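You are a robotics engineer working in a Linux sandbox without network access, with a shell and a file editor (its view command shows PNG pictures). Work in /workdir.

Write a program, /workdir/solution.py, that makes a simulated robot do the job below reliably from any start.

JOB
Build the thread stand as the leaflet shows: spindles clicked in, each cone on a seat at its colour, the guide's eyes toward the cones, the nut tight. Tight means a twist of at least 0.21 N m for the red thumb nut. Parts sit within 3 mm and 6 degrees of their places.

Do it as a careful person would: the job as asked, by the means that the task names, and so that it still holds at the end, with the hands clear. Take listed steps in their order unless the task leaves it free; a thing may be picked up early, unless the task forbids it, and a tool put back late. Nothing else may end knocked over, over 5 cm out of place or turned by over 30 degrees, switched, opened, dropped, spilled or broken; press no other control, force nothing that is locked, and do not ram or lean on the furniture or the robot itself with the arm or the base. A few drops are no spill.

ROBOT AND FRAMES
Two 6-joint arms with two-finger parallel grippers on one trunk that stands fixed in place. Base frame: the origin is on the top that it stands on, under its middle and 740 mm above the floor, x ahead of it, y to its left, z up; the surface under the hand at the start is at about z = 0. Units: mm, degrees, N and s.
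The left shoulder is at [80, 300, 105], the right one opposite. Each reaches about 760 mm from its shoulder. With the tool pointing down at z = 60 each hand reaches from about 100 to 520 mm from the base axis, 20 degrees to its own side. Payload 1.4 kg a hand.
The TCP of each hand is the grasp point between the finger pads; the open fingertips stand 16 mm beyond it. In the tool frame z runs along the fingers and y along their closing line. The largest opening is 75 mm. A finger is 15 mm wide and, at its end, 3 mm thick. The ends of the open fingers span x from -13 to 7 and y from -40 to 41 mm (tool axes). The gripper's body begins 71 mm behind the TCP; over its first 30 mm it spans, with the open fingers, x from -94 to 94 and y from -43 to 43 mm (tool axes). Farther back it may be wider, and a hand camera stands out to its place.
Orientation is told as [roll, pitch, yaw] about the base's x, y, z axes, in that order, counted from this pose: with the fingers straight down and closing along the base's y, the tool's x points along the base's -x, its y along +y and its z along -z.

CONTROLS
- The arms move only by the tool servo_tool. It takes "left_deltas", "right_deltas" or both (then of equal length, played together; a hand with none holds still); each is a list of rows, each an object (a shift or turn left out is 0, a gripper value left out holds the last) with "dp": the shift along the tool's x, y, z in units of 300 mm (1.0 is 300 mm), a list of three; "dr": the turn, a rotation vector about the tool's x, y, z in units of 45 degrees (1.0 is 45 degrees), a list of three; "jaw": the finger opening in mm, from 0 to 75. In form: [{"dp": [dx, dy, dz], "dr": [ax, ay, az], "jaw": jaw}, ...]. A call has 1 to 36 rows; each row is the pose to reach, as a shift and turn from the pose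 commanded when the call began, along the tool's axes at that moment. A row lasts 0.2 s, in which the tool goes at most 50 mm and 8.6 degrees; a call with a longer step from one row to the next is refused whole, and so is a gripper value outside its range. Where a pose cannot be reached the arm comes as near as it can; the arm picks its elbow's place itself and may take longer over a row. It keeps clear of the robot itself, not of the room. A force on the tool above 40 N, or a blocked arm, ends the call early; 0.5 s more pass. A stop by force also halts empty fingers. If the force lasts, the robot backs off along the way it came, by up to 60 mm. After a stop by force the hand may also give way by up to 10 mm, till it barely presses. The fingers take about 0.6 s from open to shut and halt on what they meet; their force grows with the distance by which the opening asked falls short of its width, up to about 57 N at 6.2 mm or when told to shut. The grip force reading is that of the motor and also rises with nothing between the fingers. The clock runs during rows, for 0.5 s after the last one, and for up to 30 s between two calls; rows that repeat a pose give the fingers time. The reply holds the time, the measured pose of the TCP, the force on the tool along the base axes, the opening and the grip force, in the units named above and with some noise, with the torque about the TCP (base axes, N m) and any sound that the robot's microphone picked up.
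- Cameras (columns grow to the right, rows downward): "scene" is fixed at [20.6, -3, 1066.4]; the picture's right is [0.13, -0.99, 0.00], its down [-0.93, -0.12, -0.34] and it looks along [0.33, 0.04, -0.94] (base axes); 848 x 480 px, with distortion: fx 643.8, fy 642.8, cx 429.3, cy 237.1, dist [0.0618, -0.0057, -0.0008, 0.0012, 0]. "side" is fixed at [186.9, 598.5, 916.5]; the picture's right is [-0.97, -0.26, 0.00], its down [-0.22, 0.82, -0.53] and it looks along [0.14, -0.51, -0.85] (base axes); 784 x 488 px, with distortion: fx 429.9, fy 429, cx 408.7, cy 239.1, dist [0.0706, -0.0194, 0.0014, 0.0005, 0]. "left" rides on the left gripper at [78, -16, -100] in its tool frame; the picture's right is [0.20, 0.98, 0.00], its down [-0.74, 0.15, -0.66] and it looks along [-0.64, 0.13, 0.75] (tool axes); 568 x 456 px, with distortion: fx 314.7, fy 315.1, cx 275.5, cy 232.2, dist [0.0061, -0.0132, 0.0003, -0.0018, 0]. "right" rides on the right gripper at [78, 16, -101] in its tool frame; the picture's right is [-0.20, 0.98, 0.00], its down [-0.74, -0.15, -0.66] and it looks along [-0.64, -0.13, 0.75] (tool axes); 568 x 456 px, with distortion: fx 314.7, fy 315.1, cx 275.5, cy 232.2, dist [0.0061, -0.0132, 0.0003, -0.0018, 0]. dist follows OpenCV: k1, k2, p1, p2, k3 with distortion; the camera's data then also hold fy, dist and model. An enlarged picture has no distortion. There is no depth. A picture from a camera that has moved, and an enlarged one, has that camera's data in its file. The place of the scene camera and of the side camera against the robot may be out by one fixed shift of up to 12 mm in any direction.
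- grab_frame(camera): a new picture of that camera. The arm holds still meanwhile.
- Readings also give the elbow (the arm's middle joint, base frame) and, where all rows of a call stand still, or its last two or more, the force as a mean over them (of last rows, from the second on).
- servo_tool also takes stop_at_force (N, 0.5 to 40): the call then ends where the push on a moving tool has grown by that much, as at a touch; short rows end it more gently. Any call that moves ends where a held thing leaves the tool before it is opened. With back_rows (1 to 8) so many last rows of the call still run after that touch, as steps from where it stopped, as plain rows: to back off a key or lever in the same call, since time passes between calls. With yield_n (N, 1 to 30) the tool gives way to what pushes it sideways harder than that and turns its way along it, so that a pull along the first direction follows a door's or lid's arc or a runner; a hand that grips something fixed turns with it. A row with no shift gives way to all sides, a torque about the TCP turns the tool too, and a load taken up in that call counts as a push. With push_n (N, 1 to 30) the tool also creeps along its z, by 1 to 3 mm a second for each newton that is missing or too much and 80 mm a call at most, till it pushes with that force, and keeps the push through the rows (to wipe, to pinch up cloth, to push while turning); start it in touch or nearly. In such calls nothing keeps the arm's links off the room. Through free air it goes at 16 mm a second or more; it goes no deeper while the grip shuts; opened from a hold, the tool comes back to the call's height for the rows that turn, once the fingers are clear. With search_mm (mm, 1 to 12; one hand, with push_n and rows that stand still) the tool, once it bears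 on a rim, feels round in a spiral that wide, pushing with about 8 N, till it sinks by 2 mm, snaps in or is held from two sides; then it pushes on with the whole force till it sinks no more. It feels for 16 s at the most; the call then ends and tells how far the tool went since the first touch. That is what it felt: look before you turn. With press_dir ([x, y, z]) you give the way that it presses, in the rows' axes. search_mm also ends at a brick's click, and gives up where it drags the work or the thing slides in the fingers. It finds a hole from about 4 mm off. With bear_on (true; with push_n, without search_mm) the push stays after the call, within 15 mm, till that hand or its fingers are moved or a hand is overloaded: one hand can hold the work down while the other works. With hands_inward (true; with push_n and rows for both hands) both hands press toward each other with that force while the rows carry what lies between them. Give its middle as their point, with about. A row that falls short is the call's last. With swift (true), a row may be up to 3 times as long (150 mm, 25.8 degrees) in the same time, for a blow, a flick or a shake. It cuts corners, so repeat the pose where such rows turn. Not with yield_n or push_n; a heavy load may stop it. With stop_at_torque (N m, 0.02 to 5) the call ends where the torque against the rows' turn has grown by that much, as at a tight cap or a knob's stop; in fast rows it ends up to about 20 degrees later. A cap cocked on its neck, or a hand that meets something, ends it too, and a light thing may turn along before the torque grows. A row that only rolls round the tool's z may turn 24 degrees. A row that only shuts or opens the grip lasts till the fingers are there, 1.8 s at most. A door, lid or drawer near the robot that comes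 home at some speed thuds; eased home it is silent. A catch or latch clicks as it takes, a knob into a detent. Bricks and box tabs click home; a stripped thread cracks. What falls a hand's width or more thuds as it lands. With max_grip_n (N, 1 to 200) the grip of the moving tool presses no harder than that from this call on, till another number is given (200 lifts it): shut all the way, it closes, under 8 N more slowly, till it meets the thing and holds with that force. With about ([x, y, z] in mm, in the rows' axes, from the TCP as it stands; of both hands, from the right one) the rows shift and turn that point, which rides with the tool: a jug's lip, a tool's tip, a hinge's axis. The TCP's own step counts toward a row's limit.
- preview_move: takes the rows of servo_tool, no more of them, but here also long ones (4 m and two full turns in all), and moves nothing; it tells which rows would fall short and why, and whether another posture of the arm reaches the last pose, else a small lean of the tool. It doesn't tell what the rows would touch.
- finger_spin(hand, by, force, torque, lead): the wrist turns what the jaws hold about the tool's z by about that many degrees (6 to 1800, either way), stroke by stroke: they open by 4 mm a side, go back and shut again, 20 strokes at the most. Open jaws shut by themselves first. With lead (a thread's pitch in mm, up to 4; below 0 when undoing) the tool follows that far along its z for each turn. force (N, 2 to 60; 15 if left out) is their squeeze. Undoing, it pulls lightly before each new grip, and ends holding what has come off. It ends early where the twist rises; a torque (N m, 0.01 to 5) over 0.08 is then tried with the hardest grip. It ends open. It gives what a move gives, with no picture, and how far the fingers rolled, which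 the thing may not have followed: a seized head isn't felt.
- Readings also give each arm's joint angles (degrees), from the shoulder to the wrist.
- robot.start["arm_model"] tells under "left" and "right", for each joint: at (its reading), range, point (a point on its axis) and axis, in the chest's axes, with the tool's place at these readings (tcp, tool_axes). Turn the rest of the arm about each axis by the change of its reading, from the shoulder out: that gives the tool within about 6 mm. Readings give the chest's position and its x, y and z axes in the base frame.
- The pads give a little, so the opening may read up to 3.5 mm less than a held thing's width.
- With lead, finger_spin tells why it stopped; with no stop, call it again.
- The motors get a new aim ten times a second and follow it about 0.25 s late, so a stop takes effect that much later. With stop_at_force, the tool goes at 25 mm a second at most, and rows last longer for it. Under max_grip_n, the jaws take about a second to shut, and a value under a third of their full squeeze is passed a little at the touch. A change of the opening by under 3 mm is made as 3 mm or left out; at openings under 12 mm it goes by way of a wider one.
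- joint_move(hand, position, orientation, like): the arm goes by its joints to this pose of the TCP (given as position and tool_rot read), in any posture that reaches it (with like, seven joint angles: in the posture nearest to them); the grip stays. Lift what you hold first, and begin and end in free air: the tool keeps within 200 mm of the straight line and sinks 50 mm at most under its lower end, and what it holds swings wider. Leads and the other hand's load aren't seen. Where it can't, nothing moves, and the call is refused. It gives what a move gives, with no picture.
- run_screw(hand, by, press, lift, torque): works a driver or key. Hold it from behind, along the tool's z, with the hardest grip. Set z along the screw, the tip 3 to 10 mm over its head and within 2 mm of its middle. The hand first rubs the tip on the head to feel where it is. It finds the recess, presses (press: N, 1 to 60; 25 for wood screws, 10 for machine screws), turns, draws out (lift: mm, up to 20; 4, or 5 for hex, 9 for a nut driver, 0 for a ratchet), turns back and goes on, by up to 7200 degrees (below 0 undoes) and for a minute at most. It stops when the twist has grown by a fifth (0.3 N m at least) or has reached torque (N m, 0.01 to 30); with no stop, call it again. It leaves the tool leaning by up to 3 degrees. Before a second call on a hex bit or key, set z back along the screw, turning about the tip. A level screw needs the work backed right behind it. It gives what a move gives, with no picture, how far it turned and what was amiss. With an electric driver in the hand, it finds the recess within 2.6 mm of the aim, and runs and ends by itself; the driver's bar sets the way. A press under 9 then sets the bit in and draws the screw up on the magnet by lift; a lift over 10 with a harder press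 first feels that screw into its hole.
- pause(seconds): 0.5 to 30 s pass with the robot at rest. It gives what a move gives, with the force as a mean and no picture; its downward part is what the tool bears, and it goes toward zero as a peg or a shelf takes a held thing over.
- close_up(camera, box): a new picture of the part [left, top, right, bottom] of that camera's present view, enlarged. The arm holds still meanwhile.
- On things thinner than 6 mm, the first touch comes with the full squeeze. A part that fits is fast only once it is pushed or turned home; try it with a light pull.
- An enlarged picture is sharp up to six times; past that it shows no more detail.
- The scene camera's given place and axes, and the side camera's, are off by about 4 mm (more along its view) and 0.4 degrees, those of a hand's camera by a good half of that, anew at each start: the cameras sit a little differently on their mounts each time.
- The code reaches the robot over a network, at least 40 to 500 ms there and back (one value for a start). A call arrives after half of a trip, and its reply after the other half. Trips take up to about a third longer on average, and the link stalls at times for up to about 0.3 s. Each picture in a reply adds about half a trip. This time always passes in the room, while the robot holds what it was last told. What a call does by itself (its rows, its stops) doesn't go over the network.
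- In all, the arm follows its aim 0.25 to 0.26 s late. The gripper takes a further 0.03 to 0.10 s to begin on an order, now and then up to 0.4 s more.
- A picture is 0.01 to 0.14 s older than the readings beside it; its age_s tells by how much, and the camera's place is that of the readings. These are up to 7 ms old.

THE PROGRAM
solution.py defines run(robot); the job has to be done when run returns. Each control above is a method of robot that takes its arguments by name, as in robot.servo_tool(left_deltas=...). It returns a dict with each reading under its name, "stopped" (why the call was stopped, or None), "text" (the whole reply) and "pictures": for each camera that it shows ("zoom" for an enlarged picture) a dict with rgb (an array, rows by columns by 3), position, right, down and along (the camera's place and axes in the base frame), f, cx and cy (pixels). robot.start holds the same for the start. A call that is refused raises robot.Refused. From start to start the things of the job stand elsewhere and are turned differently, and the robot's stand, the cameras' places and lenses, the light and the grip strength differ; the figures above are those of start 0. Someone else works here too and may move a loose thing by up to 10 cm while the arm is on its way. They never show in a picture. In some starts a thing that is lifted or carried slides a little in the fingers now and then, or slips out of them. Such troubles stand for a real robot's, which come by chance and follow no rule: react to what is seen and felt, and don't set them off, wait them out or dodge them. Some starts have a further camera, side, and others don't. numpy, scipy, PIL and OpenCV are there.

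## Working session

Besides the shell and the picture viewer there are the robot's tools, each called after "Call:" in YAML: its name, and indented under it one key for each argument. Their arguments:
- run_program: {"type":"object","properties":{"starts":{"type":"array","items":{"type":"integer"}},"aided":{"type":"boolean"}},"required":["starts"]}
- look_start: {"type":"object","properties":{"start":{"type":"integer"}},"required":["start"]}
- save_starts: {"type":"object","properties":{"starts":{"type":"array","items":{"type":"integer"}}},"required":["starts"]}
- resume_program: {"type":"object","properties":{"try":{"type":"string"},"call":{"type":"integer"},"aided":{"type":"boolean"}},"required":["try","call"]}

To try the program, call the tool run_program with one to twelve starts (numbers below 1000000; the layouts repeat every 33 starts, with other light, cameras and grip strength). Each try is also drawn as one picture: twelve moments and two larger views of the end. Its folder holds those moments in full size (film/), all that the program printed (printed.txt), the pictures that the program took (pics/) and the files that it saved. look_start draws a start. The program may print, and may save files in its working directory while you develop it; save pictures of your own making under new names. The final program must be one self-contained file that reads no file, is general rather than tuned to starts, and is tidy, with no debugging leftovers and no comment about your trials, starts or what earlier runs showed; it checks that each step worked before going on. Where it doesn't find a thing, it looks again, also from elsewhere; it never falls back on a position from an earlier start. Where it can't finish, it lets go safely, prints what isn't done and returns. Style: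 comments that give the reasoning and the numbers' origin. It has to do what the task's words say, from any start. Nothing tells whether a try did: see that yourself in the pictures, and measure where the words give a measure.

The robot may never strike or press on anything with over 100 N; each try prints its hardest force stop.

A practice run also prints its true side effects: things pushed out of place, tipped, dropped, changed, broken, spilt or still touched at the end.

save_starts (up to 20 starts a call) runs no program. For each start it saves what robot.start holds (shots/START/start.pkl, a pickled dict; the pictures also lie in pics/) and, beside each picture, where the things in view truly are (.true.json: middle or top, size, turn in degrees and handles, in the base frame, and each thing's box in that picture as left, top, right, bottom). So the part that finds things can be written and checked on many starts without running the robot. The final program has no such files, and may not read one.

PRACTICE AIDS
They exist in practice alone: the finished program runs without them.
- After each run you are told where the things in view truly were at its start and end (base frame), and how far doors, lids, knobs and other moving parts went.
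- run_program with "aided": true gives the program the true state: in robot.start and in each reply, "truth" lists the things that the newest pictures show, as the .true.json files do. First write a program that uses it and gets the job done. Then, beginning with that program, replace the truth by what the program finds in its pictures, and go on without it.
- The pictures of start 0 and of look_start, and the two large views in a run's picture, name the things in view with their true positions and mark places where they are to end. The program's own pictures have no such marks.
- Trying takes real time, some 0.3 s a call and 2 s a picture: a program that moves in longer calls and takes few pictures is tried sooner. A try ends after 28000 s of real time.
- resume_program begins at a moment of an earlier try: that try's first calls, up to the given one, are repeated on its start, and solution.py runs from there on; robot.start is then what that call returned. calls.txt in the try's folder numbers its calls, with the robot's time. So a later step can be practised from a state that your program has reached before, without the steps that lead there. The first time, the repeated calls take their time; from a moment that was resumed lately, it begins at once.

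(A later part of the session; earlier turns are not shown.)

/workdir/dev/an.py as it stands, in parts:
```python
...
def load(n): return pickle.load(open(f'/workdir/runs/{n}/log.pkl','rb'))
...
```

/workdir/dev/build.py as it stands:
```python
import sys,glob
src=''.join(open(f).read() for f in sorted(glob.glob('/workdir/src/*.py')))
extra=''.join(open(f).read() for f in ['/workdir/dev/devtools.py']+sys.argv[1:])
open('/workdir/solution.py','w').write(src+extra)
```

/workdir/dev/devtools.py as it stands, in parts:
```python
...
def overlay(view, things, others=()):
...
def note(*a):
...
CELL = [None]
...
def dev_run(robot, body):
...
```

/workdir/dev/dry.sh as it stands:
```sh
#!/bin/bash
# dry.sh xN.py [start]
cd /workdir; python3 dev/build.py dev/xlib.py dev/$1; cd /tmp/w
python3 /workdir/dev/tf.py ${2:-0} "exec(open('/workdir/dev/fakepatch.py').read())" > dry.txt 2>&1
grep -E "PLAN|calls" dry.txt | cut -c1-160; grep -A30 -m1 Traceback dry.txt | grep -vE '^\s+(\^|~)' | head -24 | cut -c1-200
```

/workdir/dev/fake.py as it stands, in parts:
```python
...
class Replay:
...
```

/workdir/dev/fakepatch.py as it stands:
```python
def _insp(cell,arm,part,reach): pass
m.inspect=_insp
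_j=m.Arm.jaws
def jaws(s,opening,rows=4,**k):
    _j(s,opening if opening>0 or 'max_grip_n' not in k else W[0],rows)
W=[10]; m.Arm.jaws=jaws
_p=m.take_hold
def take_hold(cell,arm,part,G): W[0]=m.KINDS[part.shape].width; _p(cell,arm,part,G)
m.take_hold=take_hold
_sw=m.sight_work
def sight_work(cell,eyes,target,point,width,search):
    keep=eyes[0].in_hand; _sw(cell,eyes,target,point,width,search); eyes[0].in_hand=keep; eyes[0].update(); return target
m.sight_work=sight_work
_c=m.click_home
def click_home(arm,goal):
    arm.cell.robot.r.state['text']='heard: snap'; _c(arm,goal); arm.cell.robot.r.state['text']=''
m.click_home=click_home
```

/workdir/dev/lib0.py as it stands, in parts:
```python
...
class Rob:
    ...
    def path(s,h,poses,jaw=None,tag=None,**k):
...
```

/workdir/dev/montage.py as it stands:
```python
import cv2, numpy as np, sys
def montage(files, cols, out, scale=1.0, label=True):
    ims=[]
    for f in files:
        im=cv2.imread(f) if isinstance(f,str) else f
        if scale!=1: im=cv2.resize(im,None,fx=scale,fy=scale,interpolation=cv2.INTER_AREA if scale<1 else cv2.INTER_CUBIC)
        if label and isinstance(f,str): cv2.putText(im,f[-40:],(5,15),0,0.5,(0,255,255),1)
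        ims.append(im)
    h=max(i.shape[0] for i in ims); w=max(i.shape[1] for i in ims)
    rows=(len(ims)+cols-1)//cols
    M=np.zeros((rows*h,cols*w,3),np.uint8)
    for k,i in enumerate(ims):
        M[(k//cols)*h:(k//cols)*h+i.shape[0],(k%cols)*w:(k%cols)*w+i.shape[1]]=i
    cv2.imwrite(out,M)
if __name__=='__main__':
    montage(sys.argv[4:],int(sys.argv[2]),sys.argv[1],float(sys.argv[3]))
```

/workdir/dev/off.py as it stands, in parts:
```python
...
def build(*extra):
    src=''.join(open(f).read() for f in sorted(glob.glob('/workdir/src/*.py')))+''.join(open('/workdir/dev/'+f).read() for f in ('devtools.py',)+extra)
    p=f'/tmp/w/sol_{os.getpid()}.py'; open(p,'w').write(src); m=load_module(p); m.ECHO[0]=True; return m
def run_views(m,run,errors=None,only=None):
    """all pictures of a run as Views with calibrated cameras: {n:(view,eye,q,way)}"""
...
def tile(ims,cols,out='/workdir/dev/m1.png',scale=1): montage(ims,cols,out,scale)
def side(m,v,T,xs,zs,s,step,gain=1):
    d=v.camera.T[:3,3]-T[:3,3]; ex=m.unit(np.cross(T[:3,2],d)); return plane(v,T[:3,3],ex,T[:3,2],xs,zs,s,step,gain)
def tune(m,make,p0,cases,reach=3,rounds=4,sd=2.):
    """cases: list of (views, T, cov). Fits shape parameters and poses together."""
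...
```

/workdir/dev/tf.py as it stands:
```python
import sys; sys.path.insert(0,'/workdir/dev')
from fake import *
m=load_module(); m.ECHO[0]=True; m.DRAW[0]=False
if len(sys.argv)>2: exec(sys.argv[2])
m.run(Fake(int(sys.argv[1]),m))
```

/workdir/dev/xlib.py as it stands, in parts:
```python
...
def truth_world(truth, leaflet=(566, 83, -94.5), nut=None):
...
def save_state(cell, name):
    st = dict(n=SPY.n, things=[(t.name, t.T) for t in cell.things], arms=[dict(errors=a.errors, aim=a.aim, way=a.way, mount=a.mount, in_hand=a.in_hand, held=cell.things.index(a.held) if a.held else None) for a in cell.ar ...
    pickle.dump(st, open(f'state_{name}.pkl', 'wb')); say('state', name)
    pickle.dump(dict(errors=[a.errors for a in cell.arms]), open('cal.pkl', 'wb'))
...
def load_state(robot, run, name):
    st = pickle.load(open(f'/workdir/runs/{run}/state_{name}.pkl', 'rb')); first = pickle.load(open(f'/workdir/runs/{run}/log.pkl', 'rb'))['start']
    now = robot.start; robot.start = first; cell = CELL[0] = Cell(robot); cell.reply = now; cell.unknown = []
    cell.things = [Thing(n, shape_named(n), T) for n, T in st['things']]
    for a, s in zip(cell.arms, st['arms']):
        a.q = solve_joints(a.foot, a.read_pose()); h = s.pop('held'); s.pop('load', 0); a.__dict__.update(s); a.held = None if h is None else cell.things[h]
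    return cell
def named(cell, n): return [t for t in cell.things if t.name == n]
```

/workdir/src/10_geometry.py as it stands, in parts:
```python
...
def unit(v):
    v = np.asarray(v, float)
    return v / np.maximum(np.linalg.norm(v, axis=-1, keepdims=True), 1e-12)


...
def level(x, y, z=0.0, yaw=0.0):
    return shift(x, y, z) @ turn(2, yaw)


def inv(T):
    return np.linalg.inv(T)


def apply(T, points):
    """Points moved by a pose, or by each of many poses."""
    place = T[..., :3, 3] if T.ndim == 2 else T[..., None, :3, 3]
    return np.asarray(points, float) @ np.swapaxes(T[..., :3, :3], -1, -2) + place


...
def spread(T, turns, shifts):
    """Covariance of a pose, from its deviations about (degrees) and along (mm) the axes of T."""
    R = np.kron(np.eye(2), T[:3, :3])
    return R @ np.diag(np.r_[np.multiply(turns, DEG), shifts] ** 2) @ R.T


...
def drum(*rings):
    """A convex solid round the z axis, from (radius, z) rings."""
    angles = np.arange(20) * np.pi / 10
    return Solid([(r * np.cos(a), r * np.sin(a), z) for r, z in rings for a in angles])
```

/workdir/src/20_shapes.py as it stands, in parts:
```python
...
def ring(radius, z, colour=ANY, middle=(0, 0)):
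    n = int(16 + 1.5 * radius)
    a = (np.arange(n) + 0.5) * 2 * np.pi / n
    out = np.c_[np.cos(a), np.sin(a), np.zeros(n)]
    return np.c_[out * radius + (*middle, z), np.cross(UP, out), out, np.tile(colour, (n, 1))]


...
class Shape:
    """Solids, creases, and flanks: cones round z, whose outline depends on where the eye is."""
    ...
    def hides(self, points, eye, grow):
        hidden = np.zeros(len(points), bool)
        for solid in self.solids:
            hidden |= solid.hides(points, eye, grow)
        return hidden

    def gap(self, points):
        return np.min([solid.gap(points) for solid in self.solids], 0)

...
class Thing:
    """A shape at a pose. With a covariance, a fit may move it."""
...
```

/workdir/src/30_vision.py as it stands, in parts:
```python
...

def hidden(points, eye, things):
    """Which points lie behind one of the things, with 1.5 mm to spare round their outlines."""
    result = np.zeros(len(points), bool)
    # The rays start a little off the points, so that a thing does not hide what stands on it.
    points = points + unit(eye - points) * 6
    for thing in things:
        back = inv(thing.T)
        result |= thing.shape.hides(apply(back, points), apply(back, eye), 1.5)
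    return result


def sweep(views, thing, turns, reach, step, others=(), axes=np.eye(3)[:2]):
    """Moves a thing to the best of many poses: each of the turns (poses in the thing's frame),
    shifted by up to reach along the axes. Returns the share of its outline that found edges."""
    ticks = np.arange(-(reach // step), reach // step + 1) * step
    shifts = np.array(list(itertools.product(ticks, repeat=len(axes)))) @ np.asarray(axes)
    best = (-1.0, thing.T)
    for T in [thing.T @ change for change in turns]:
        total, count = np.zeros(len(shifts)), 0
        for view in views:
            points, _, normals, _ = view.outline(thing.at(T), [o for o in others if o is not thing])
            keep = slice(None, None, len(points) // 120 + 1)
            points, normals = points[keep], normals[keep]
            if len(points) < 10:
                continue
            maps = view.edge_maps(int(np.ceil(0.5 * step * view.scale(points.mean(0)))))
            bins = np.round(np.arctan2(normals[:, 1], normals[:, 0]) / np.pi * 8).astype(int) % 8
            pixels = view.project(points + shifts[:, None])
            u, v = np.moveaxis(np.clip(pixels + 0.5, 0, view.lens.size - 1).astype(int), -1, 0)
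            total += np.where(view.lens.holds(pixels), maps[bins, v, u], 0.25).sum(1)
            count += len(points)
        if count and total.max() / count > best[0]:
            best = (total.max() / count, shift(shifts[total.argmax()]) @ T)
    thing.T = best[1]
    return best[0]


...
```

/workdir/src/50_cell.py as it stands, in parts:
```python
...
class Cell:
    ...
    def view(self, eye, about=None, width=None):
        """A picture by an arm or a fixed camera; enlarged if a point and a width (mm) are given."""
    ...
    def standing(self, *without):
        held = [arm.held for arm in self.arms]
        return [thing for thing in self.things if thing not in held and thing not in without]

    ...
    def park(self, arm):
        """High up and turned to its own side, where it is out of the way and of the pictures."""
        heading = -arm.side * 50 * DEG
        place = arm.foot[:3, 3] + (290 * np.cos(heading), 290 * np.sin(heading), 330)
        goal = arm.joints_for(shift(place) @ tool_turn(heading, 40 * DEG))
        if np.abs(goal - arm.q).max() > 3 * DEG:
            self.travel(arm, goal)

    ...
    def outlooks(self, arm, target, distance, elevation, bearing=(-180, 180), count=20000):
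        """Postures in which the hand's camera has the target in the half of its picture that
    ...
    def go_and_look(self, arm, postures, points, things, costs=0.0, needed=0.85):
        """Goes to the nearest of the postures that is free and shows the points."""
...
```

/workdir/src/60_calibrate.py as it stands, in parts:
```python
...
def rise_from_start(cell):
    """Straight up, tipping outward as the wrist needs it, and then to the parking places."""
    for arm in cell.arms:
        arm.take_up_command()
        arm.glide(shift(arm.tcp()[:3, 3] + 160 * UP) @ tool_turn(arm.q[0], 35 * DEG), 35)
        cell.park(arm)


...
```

```bash
cd /workdir/runs/014_start0; grep -v "^  " notes.txt | cut -c1-260 | head -120
```

```text
[0] PLAN spindle 1.51 right [13.64 20.4  91.41 40.98  6.14 11.22]
[2] inspect <spindle [ 486.4 -205.1    9.6] lean 0.2 yaw -0.0 sup 0.93/117> rot[-0.06  0.14  0.  ] mm[ 1.39 -0.09  0.6 ] ov_001.jpg
[4] inspect <spindle [ 486.9 -205.2    9.5] lean 0.2 yaw -0.0 sup 0.91/115> rot[-0.1  -0.02  0.  ] mm[ 0.47 -0.09 -0.06] ov_002.jpg
[5] at grip rot[ 0.25 -0.21 -0.11] mm[ 0.53 -0.2   1.27]
[6] shut 8.8 57.2 rot[ 0.21 -0.25  0.18] mm[ 0.84 -0.28  1.12]
[7] lifted 8.8 [-2.3 -0.4 -2.4]
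[12] work <spindle [331.7 143.5  31.4] lean 1.0 yaw 61.5 sup 0.92/181> <base [360.2   1.3   0.3] lean 0.1 yaw -88.8 sup 1.00/289> rot[ 0.19  0.18 -0.09] mm[-0.18  0.51 -0.49] rot[ 0.08  0.04 -0.11] mm[ 0.41 -0.74  0.33] ov_003.jpg
[17] lined up rot[ 0.19 -0.02 -0.18] mm[0.16 0.03 1.72]
[19] work <spindle [335.5 145.1  23.9] lean 0.5 yaw 61.0 sup 0.94/169> <base [359.7   1.7  -0.5] lean 0.1 yaw -88.7 sup 1.00/148> rot[ 0.17 -0.12  0.01] mm[ 0.21  0.29 -0.38] rot[ 0.1   0.01 -0.03] mm[-0.1  -0.3  -0.47] ov_004.jpg
[24] lined up rot[-0.2  -0.23  0.1 ] mm[-0.22 -1.88  2.26]
[25] enter [-1.68 -3.27 -0.55] [0.5 1.1 5.6]
[26] enter [-1.59 -3.53 -0.65] [-2.7 -5.2  0.3]
[27] enter [-1.46 -3.38 -0.64] [-3.5 -6.3  0.3]
[28] enter [-1.62 -3.22 -0.73] [-3.4 -6.2  0.3]
[29] enter [ 0.04 -0.61 -1.99] [-0.9 -1.4  1.4]
[30] enter [-1.74  0.59 -8.51] [3.3 0.7 2.4]
[31] press 10 rot[-0.39  0.2   0.3 ] mm[-1.72 -0.52 -1.39] [ 1.   1.7 12.9]
[32] press 14 rot[-0.22  0.04  0.31] mm[-1.64 -0.81 -2.08] [-1.6 -2.9 12.2]
[33]    | heard: snap
[33] press 18 rot[-0.39  0.01  0.3 ] mm[-1.41 -1.42 -3.61] [-1.9 -1.8 17.5]
[38] after <spindle [334.4 145.5   6.5] lean 0.0 yaw 61.3 sup 0.94/169> ov_005.jpg
[39] after <spindle [334.4 145.5   6.5] lean 0.0 yaw 61.3 sup 0.94/169> ov_006.jpg
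[41] PLAN spindle 0.85 right [ 7.65 28.24 77.75 57.58  6.98 20.67]
[43] inspect <spindle [ 487.1 -247.     9.7] lean 0.1 yaw 0.0 sup 0.95/123> rot[ 0.    0.07 -0.  ] mm[2.1  0.04 0.74] ov_007.jpg
[45] inspect <spindle [ 485.6 -246.7   10.2] lean 0.5 yaw -0.0 sup 0.91/115> rot[-0.05  0.4   0.  ] mm[-1.46  0.24  0.5 ] ov_008.jpg
[46] at grip rot[-0.07 -0.52  0.01] mm[0.21 0.1  1.37]
[47] shut 8.8 57.5 rot[ 0.16 -0.33 -0.09] mm[ 0.36 -0.27  0.31]
[48] lifted 8.8 [-5.9 -0.7 -3.7]
[53] work <spindle [336.2  72.9  30.9] lean 0.2 yaw 61.3 sup 0.92/161> <base [360.3   1.2  -0.3] lean 0.2 yaw -88.7 sup 0.97/264> rot[ 0.68 -0.37 -0.06] mm[ 1.3   1.85 -1.34] rot[ 0.13 -0.08 -0.06] mm[ 0.53 -0.77 -0.33] ov_009.jpg
[56] lined up rot[ 0.09  0.05 -0.05] mm[-0.19  0.32 -0.47]
[58] work <spindle [336.4  72.9  21.5] lean 0.2 yaw 61.2 sup 0.91/149> <base [360.5   1.5  -0. ] lean 0.0 yaw -88.6 sup 0.99/93> rot[-0.05  0.05 -0.  ] mm[-0.1  -0.09  0.13] rot[0.04 0.01 0.03] mm[ 0.7  -0.47 -0.03] ov_010.jpg
[58] lined up rot[ 0.13  0.02 -0.13] mm[-0.36 -0.05 -0.55]
[59] enter [ 0.3   0.05 -1.81] [3.  4.1 1.5]
[60] enter [-0.3  -0.75 -6.42] [-0.4 -1.3 -0.1]
[61] press 10 rot[-0.46  0.26  0.05] mm[-0.43 -1.43 -0.18] [ 1.9  2.7 12.2]
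[62] press 14 rot[-0.37  0.18  0.06] mm[-0.28 -1.29 -1.15] [-0.5  0.  13.6]
[63] press 18 rot[-0.43  0.2   0.09] mm[-0.45 -1.58 -1.74] [ 1.4  0.7 18.7]
[64]    | heard: snap
[64] press 22 rot[-0.57  0.33  0.08] mm[-1.17 -2.34 -3.17] [-0.4 -1.8 21.7]
[69] after <spindle [336.1  73.5   6.5] lean 0.0 yaw 61.3 sup 0.91/149> ov_011.jpg
[70] after <spindle [336.1  73.5   6.5] lean 0.0 yaw 61.3 sup 0.91/149> ov_012.jpg
[72] PLAN spindle 0.72 right [  1.78  37.78  62.17  72.48  -2.8  -13.83]
[75] inspect <spindle [ 487.2 -289.2   10. ] lean 0.2 yaw -0.0 sup 0.90/118> rot[-0.14  0.06  0.  ] mm[ 2.2  -0.21  0.99] ov_013.jpg
[81] at grip rot[-0.17 -0.1  -0.06] mm[ 0.74  0.15 -0.41]
[82] shut 8.8 57.1 rot[-0.27 -0.09 -0.05] mm[ 0.91 -0.4  -0.45]
[83] lifted 8.8 [-0.8  0.8 -1.3]
[88] work <spindle [336.8   1.2  33. ] lean 0.7 yaw 31.3 sup 0.92/154> <base [360.1   1.6   0. ] lean 0.1 yaw -88.8 sup 0.94/290> rot[-0.17 -0.12  0.04] mm[ 0.46  0.1  -0.41] rot[ 0.02  0.05 -0.12] mm[ 0.35 -0.45  0.02] ov_014.jpg
[90] lined up rot[-0.26  0.12  0.15] mm[ 0.24 -0.39 -1.48]
[92] work <spindle [338.7   0.8  20. ] lean 0.1 yaw 31.4 sup 0.90/140> <base [360.2   1.9  -0.4] lean 0.2 yaw -88.7 sup 1.00/100> rot[ 0.16 -0.2   0.01] mm[ 0.29  0.14 -0.6 ] rot[-0.12  0.1   0.01] mm[ 0.44 -0.14 -0.38] ov_015.jpg
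[94] lined up rot[ 0.24 -0.09  0.04] mm[-0.03  0.05 -1.9 ]
[95] enter [ 0.2  -0.43 -4.79] [-0.4 -0.6  0.5]
[96] press 10 rot[-0.49  0.52 -0.06] mm[-1.06 -1.72  0.05] [ 2.7  1.9 11.3]
[97] press 14 rot[-0.45  0.46 -0.1 ] mm[-1.07 -1.81 -0.52] [ 1.7  2.2 14.4]
[98]    | heard: snap
[98] press 18 rot[-0.4   0.44 -0.06] mm[-0.99 -1.59 -1.57] [ 0.4  0.6 17.7]
[103] after <spindle [337.8   1.5   6.5] lean 0.0 yaw 31.3 sup 0.90/140> ov_016.jpg
[104] after <spindle [337.8   1.5   6.5] lean 0.0 yaw 31.3 sup 0.90/140> ov_017.jpg
[106] state spindles
[106] PLAN seat 2.20 left [-77.64  58.93  38.14  62.86  -1.73  -5.87]
[111] inspect <seat [ 180.7 -227.4    0.5] lean 0.1 yaw 94.0 sup 0.93/133> rot[-0.13  0.06  0.  ] mm[ 2.67 -0.35  0.48] ov_018.jpg
[113] inspect <seat [ 181.  -227.4    0.5] lean 0.2 yaw 94.0 sup 0.89/126> rot[-0.04 -0.02  0.  ] mm[ 0.32 -0.03  0.07] ov_019.jpg
[116] at grip rot[ 0.05  0.08 -0.3 ] mm[ 0.05 -0.7  -0.08]
[117] shut 24.5 22.1 rot[ 0.07  0.06 -0.38] mm[ 0.05 -0.54 -0.05]
[118] lifted 24.5 [ 0.6 -2.7  0.1]
[121] work <seat [333.2 144.8 122.2] lean 0.3 yaw 136.1 sup 0.94/111> <base [359.6   2.2   0.2] lean 0.0 yaw -88.7 sup 0.94/190> rot[ 0.02 -0.19 -0.03] mm[0.28 0.03 0.04] rot[-0.03  0.01 -0.05] mm[-0.11  0.15  0.24] ov_020.jpg
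[123] lined up rot[-0.17  0.26 -0.13] mm[-0.1   0.33  0.16]
[124] enter [ 0.63 -0.2  -8.41] [ 1.7 -0.4 -0.2]
[125] lower [-0.08  0.06 56.85] [0.3 0.8 2.1]
[126] lower [-0.64  0.01 35.72] [0.1 0.1 1.9]
[127] lower [-0.17 -0.65 16.34] [-1.  -1.3  1. ]
[128] lower [-0.35  0.19  2.94] [-0.9 -0.7  4.8]
[129] down rot[-0.07  0.02  0.07] mm[-0.35  0.48  2.98] [-0.7  0.1  3.7]
[133] after <seat [334.4 145.5  18. ] lean 0.0 yaw 136.3 sup 0.94/111> ov_021.jpg
[133] PLAN seat 2.27 right [ 18.95 -17.41 142.23  38.83   6.28  19.09]
[137] inspect <seat [ 262.8 -235.2    0.6] lean 0.1 yaw -137.0 sup 0.92/130> rot[-0.11 -0.08  0.  ] mm[ 2.76 -0.2   0.64] ov_022.jpg
[139] inspect <seat [ 263.  -235.3    0.7] lean 0.2 yaw -137.0 sup 0.87/124> rot[-0.08 -0.05 -0.  ] mm[ 0.26 -0.05  0.04] ov_023.jpg
[140] at grip rot[-0.12  0.25  0.01] mm[-0.43  0.32  0.03]
[141] shut 24.5 22.6 rot[-0.    0.38  0.23] mm[-0.45  0.2  -1.68]
[142] lifted 24.5 [-0.7  1.1 -2.6]
[144] work <seat [336.1  72.5 122.8] lean 0.2 yaw -73.9 sup 0.83/96> <base [360.    1.7  -0.2] lean 0.1 yaw -88.8 sup 0.94/100> rot[ 0.15 -0.13  0.02] mm[0.17 0.4  0.07] rot[ 0.1  -0.1  -0.08] mm[ 0.25 -0.31 -0.24] ov_024.jpg
[146] lined up rot[-0.01 -0.04  0.01] mm[-0.15  0.12 -1.26]
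[147] enter [ 0.03  0.39 -8.24] [3.8 4.9 2.2]
[148] lower [-0.12 -0.44 58.33] [3.4 4.1 1.6]
[149] lower [-0.09 -0.67 39.12] [3.2 2.9 1.5]
[150] lower [-0.42  0.25 21.07] [-0.4 -0.1  1.7]
[151] lower [-0.56  0.01  2.73] [-0.1 -1.   2.5]
[152] down rot[ 0.01 -0.04  0.06] mm[-0.59 -0.1   2.72] [-2.  -3.2  3.2]
[156] after <seat [336.1  73.5  18. ] lean 0.0 yaw -73.7 sup 0.83/96> ov_025.jpg
[156] state seats
[156] PLAN teal cone 0.00 left [ 32.09  -1.83 118.6   38.68  -1.43  -3.06]
[160] inspect <teal cone [333.5 472.5   1.1] lean 0.4 yaw -114.0 sup 0.49/93> rot[-0.27 -0.31  0.  ] mm[2.45 0.47 1.06] ov_026.jpg
[160] Traceback (most recent call last):
<run_path>.Lost: the teal cone is not where it was
```

```bash
cd /workdir/runs/014_start0; python3 - <<'EOF'
import sys; sys.path.insert(0,'/workdir/dev')
import cv2
from montage import montage
montage([cv2.imread(f'ov_{i:03d}.jpg') for i in (19,20,21,26)],2,'/workdir/dev/m1.png',1)
EOF
```

```text
(no output)
```

View /workdir/dev/m1.png

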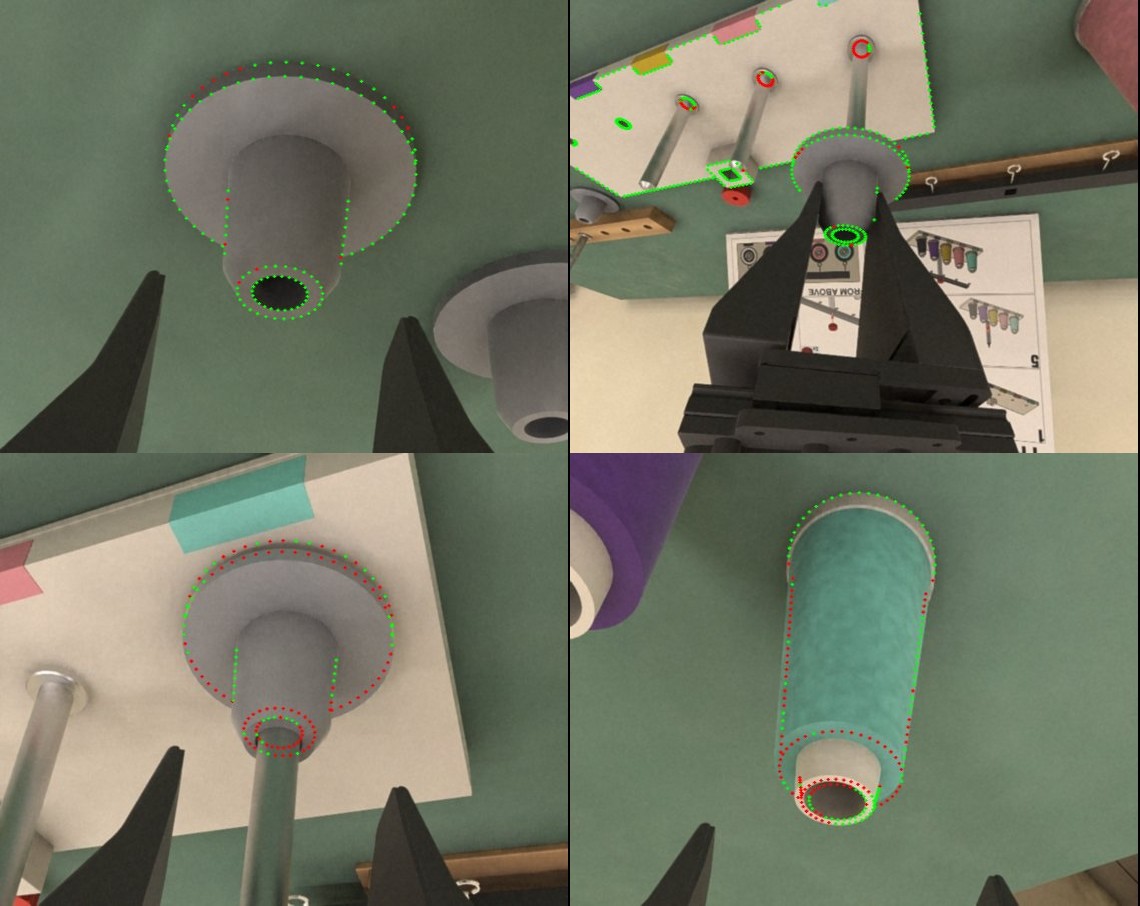

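```bash
cd /workdir; python3 - <<'EOF'
p='/workdir/src/30_vision.py'; s=open(p).read()
a=s.index('def hidden('); b=s.index('def sweep(')
s=s[:a]+'''def hidden(points, eye, things):
    """Which points lie behind one of the things, with 1.5 mm to spare round their outlines."""
    result = np.zeros(len(points), bool)
    ray = unit(eye - points)
    for thing in things:
        # The rays start a little off the points, so that a thing does not hide what stands on it.
        back = inv(thing.T)
        result |= thing.shape.hides(apply(back, points + 6 * ray), apply(back, eye), 1.5)
        result |= thing.shape.gap(apply(back, points + 2 * ray)) < -0.5
    return result


'''+s[b:]
open(p,'w').write(s)
EOF
cat > dev/x7.py <<'EOF'
def body(robot):
    if type(robot.r).__name__ == "Fake": cell = CELL[0] = Cell(robot); cell.things = truth_world(robot.start['truth'], nut=(468, -50, 0)); rise_from_start(cell); cell.unknown = []
    else: cell = load_state(robot, '010_start0', 'cal')
    L, R = cell.arms
    def shoot(arm, part, local, width, bearings, elev=(20, 45), dist=(150, 260)):
        p = apply(part.T, local)
        for b in bearings:
            P = cell.outlooks(arm, p, dist, elev, (b - 25, b + 25))
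            if len(P) and cell.go_and_look(arm, P, p + np.array([(0, 0, 0), (0, 0, 5), (5, 5, 0)]), cell.standing(part)):
                for w in width: note('PLAN', part.name, b, w, [cell.view(arm, p, w)], [part])
    shoot(L, named(cell, 'teal cone')[0], (0, 0, 50), [130], (90, 140, -170))
    shoot(L, named(cell, 'pink cone')[0], (0, 0, 50), [130], (-90, -140))
    shoot(L, named(cell, 'bar')[0], (0, -10, 6), [300, 80], (-130, 130), (35, 60))
    shoot(L, named(cell, 'bar')[0], (0, -10, 6), [300, 80], (180,), (70, 88), (200, 330))
    cell.park(L)
    shoot(R, named(cell, 'mast')[0], (0, 0, 175), [240, 50], (180, -120, 120), (5, 35))
    shoot(R, named(cell, 'nut')[0], (0, 0, 6), [55], (180, -120), (30, 50))
    shoot(R, named(cell, 'nut')[0], (0, 0, 6), [55], (-150,), (70, 88))
    shoot(R, cell.things[0], (0, 40, 35), [55], (-150,), (70, 88))
    save_state(cell, 'end')
def run(robot): dev_run(robot, body)
EOF
dev/dry.sh x7.py | cut -c1-60
```

```text
[8] PLAN teal cone 140 130 <teal cone [331. 472.   0.] lean 
[10] PLAN teal cone -170 130 <teal cone [331. 472.   0.] lea
[12] PLAN pink cone -90 130 <pink cone [358. 299.   0.] lean
[14] PLAN pink cone -140 130 <pink cone [358. 299.   0.] lea
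[16] PLAN bar -130 300 <bar [501. 250.  14.] lean 0.0 yaw -9
[17] PLAN bar -130 80 <bar [501. 250.  14.] lean 0.0 yaw -90
[19] PLAN bar 130 300 <bar [501. 250.  14.] lean 0.0 yaw -90
[20] PLAN bar 130 80 <bar [501. 250.  14.] lean 0.0 yaw -90.
[22] PLAN bar 180 300 <bar [501. 250.  14.] lean 0.0 yaw -90
[23] PLAN bar 180 80 <bar [501. 250.  14.] lean 0.0 yaw -90.
[27] PLAN mast 180 240 <mast [ 485. -415.    7.] lean 0.0 ya
[28] PLAN mast 180 50 <mast [ 485. -415.    7.] lean 0.0 yaw
[30] PLAN mast -120 240 <mast [ 485. -415.    7.] lean 0.0 y
[31] PLAN mast -120 50 <mast [ 485. -415.    7.] lean 0.0 ya
[33] PLAN mast 120 240 <mast [ 485. -415.    7.] lean 0.0 ya
[34] PLAN mast 120 50 <mast [ 485. -415.    7.] lean 0.0 yaw
[36] PLAN nut -120 55 <nut [468. -50.   0.] lean 0.0 yaw 0.0
[38] PLAN nut -150 55 <nut [468. -50.   0.] lean 0.0 yaw 0.0
[40] PLAN base -150 55 <base [357.   2.   0.] lean 0.0 yaw -
calls 40 clock 53 real 30 cpu 48
```

Call:
resume_program:
  try: "010_start0"
  call: 64

```text
start 0: the program ran to its end; ended at 246 s after 34 calls; force stops 0; side effects: none; picture: runs/015_start0/film.png
truly, at the start (base frame, mm): thread stand base middle [357.0, 2.0, 20.0], turned -89.0 degrees; grey cone seat middle [178.0, -227.0, 17.0], turned 94.0 degrees; teal thread cone middle [331.0, 472.0, 50.0], turned -114.0 degrees; grey cone seat middle [260.0, -235.0, 17.0], turned -137.0 degrees; pink thread cone middle [358.0, 299.0, 50.0], turned -67.0 degrees; grey cone seat middle [232.0, -405.0, 17.0], turned 169.0 degrees; yellow thread cone middle [191.0, 31.0, 50.0], turned 11.0 degrees; grey cone seat middle [435.0, -250.0, 17.0], turned 90.0 degrees; purple thread cone middle [332.0, 385.0, 50.0], turned 79.0 degrees; grey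 cone seat middle [328.0, -360.0, 17.0], turned 111.0 degrees; black thread cone middle [240.0, 336.0, 50.0], turned -149.0 degrees; square mast middle [485.0, -415.0, 104.0], turned -90.0 degrees; thread guide bar middle [487.0, 250.0, 20.0], turned -90.0 degrees; steel spindle middle [485.0, -205.0, 57.0], turned 90.0 degrees; steel spindle middle [485.0, -247.0, 57.0], turned 90.0 degrees; steel spindle middle [485.0, -289.0, 57.0], turned 90.0 degrees
truly, at the end (base frame, mm): thread stand base middle [357.0, 2.0, 20.0], turned -89.0 degrees; grey cone seat middle [178.0, -227.0, 17.0], turned 94.0 degrees; teal thread cone middle [331.0, 472.0, 50.0], turned -114.0 degrees; grey cone seat middle [260.0, -235.0, 17.0], turned -137.0 degrees; pink thread cone middle [358.0, 299.0, 50.0], turned -67.0 degrees; grey cone seat middle [232.0, -405.0, 17.0], turned 169.0 degrees; yellow thread cone middle [191.0, 31.0, 50.0], turned 11.0 degrees; grey cone seat middle [435.0, -250.0, 17.0], turned 90.0 degrees; purple thread cone middle [332.0, 385.0, 50.0], turned 79.0 degrees; grey cone seat middle [328.0, -360.0, 17.0], turned 111.0 degrees; black thread cone middle [240.0, 336.0, 50.0], turned -149.0 degrees; square mast middle [485.0, -415.0, 104.0], turned -90.0 degrees; thread guide bar middle [487.0, 250.0, 20.0], turned -90.0 degrees; steel spindle middle [485.0, -205.0, 57.0], turned 90.0 degrees; steel spindle middle [485.0, -247.0, 57.0], turned 90.0 degrees; steel spindle middle [485.0, -289.0, 57.0], turned 90.0 degrees
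calls 34 clock 246 real 78 cpu 31
```

```bash
cd /workdir/runs/015_start0; grep -v "^  " notes.txt | sed 's/<.*>//' | tr '\n' ';'; cat > /workdir/dev/ov.py <<'EOF'
import sys; sys.path.insert(0,'/workdir/dev')
import cv2,glob
from montage import montage
run=glob.glob(f'/workdir/runs/{int(sys.argv[1]):03d}_*' if sys.argv[1].isdigit() else f'/workdir/runs/{sys.argv[1]}')[0]
montage([cv2.imread(f'{run}/ov_{int(i):03d}.jpg') for i in sys.argv[4:]],int(sys.argv[2]),'/workdir/dev/m1.png',float(sys.argv[3]))
EOF
ls ov*; python3 /workdir/dev/ov.py 15 3 0.9 2 3 5 6 8 9 10 11 12
```

```text
[2] PLAN teal cone 140 130  ov_001.jpg;[4] PLAN teal cone -170 130  ov_002.jpg;[6] PLAN pink cone -90 130  ov_003.jpg;[8] PLAN pink cone -140 130  ov_004.jpg;[10] PLAN bar -130 300  ov_005.jpg;[11] PLAN bar -130 80  ov_006.jpg;[13] PLAN bar 130 300  ov_007.jpg;[14] PLAN bar 130 80  ov_008.jpg;[16] PLAN bar 180 300  ov_009.jpg;[17] PLAN bar 180 80  ov_010.jpg;[21] PLAN mast 180 240  ov_011.jpg;[22] PLAN mast 180 50  ov_012.jpg;[24] PLAN mast -120 240  ov_013.jpg;[25] PLAN mast -120 50  ov_014.jpg;[27] PLAN mast 120 240  ov_015.jpg;[28] PLAN mast 120 50  ov_016.jpg;[30] PLAN nut -120 55  ov_017.jpg;[32] PLAN nut -150 55  ov_018.jpg;[34] PLAN base -150 55  ov_019.jpg;[34] state end;ov_001.jpg
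ov_002.jpg
ov_003.jpg
ov_004.jpg
ov_005.jpg
ov_006.jpg
ov_007.jpg
ov_008.jpg
ov_009.jpg
ov_010.jpg
ov_011.jpg
ov_012.jpg
ov_013.jpg
ov_014.jpg
ov_015.jpg
ov_016.jpg
ov_017.jpg
ov_018.jpg
ov_019.jpg

ov:
```

View /workdir/dev/m1.png

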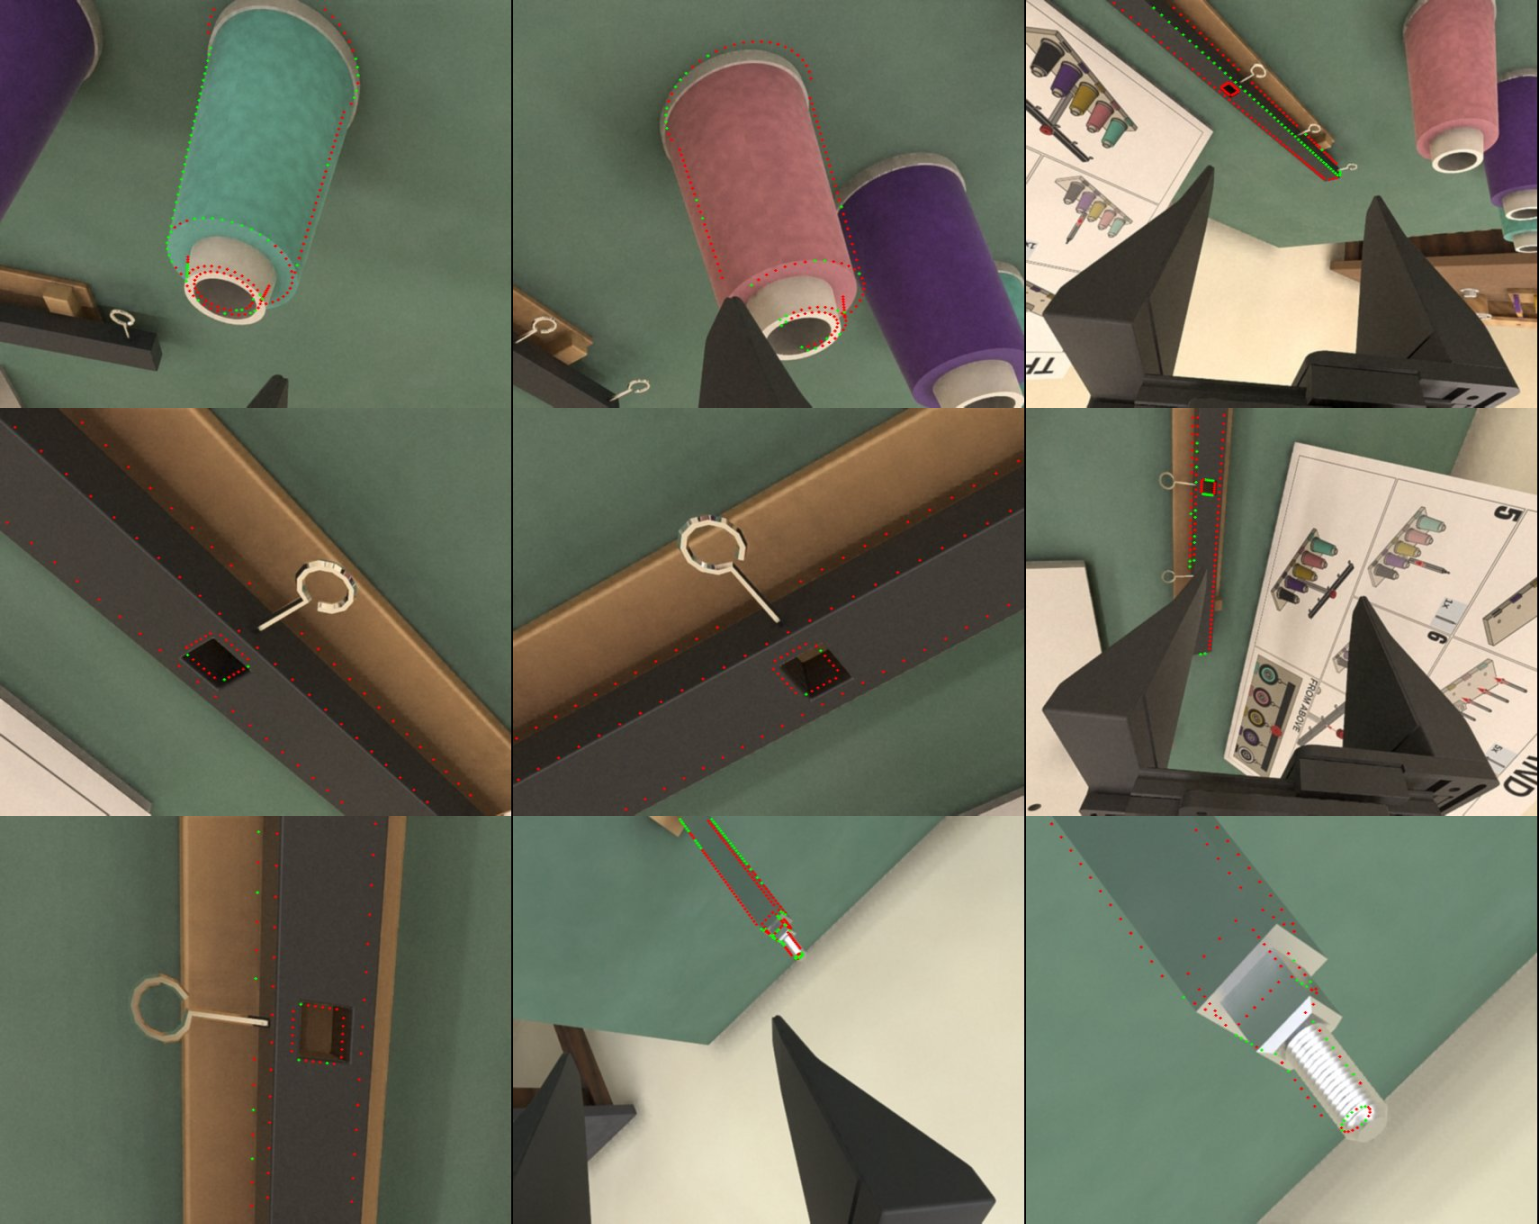

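```bash
cd /tmp/w; cp /workdir/runs/010_start0/cal.pkl /workdir/runs/015_start0/ 2>/dev/null; cat > t.py <<'EOF'
import sys; sys.path.insert(0,'/workdir/dev')
from off import *
m=build('xlib.py')
def views(run,first='010_start0'):
    R=Replay(run); st=R.start; 
    d=pickle.load(open(f'/workdir/runs/{run}/log.pkl','rb'))
    return d
import off
_R=off.Replay
def R2(run):
    r=_R(run); r.start=pickle.load(open('/workdir/runs/010_start0/log.pkl','rb'))['start']; return r
off.Replay=R2
c,V=run_views(m,'015_start0'); pickle.dump(V,open('V15.pkl','wb')) if 0 else 0
A,D=m.ANY,m.DARK
def cone(rf,hf,rf1,r0,r1,z1,t0,t1,zt,rb):
    return m.Shape([m.drum((rf,0),(rf1,hf)),m.drum((r0,hf),(r1,z1)),m.drum((t0,z1),(t1,zt))],[m.ring(rf,0),m.ring(r0,hf),m.ring(r1,z1),m.ring(t0,z1),m.ring(t1,zt),m.ring(rb,zt,D)],[(r0,hf+2,r1,z1-2,A),(t0,z1+1,t1,zt-1,A)])
cases=[]
for vs,p in(((2,4),(333.5,472.3)),((6,8),(360.5,299))):
    T=m.level(*p); cases.append(([V[n] for n in vs],T,m.spread(T,(.2,.2,.01),(3,3,.7))))
p,Ts=tune(m,cone,(25.5,5,25,23.5,19,88,12,11,100,8.3),cases,3,5)
S=cone(*p); print([T[:3,3] for T in Ts])
ims=[m.overlay(v,[m.Thing('c',S,T)]) for (vs,_,_),T in zip(cases,Ts) for v in vs]
ims+=[side(m,V[n],T,(-35,35),(-8,108),3.9,5) for n,T in((2,Ts[0]),(6,Ts[1]))]
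tile(ims,3)
EOF
python3 t.py
```

```text
params [25.41  6.12 25.   24.41 19.05 87.83 12.49 11.52 99.76  8.89] +- [0.04 0.09 2.   0.02 0.02 0.14 0.02 0.02 0.13 0.02]
[array([332.81, 473.12,   1.95]), array([360.95, 299.21,   1.08])]
```

View /workdir/dev/m1.png

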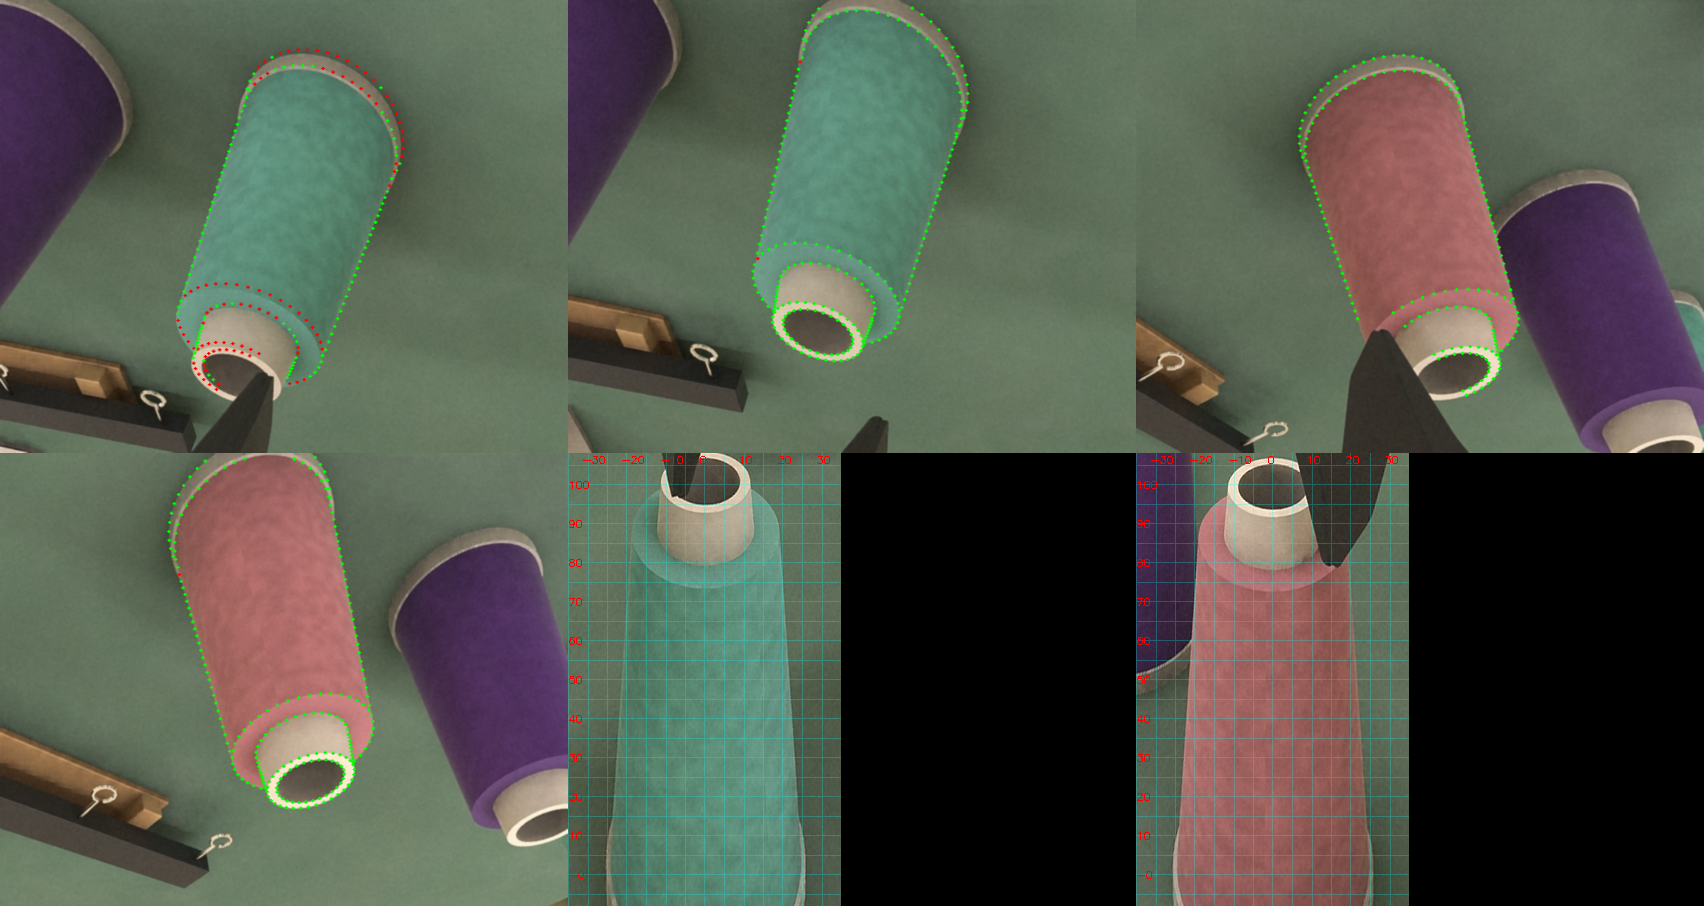

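```bash
cd /tmp/w; cat >> /workdir/dev/off.py <<'EOF'
def resumed_views(m,run,first='010_start0',only=None):
    global Replay
    _R=Replay
    def R2(r):
        x=_R(r); x.start=pickle.load(open(f'/workdir/runs/{first}/log.pkl','rb'))['start']; return x
    Replay=R2
    try: return run_views(m,run,only=only)
    finally: Replay=_R
EOF
cat > t.py <<'EOF'
import sys; sys.path.insert(0,'/workdir/dev')
from off import *
m=build('xlib.py'); c,V=resumed_views(m,'015_start0')
ims=[V[n].rgb[...,::-1] for n in (22,25,28,30,32,34)]
tile(ims,3)
EOF
python3 t.py
```

```text
(no output)
```

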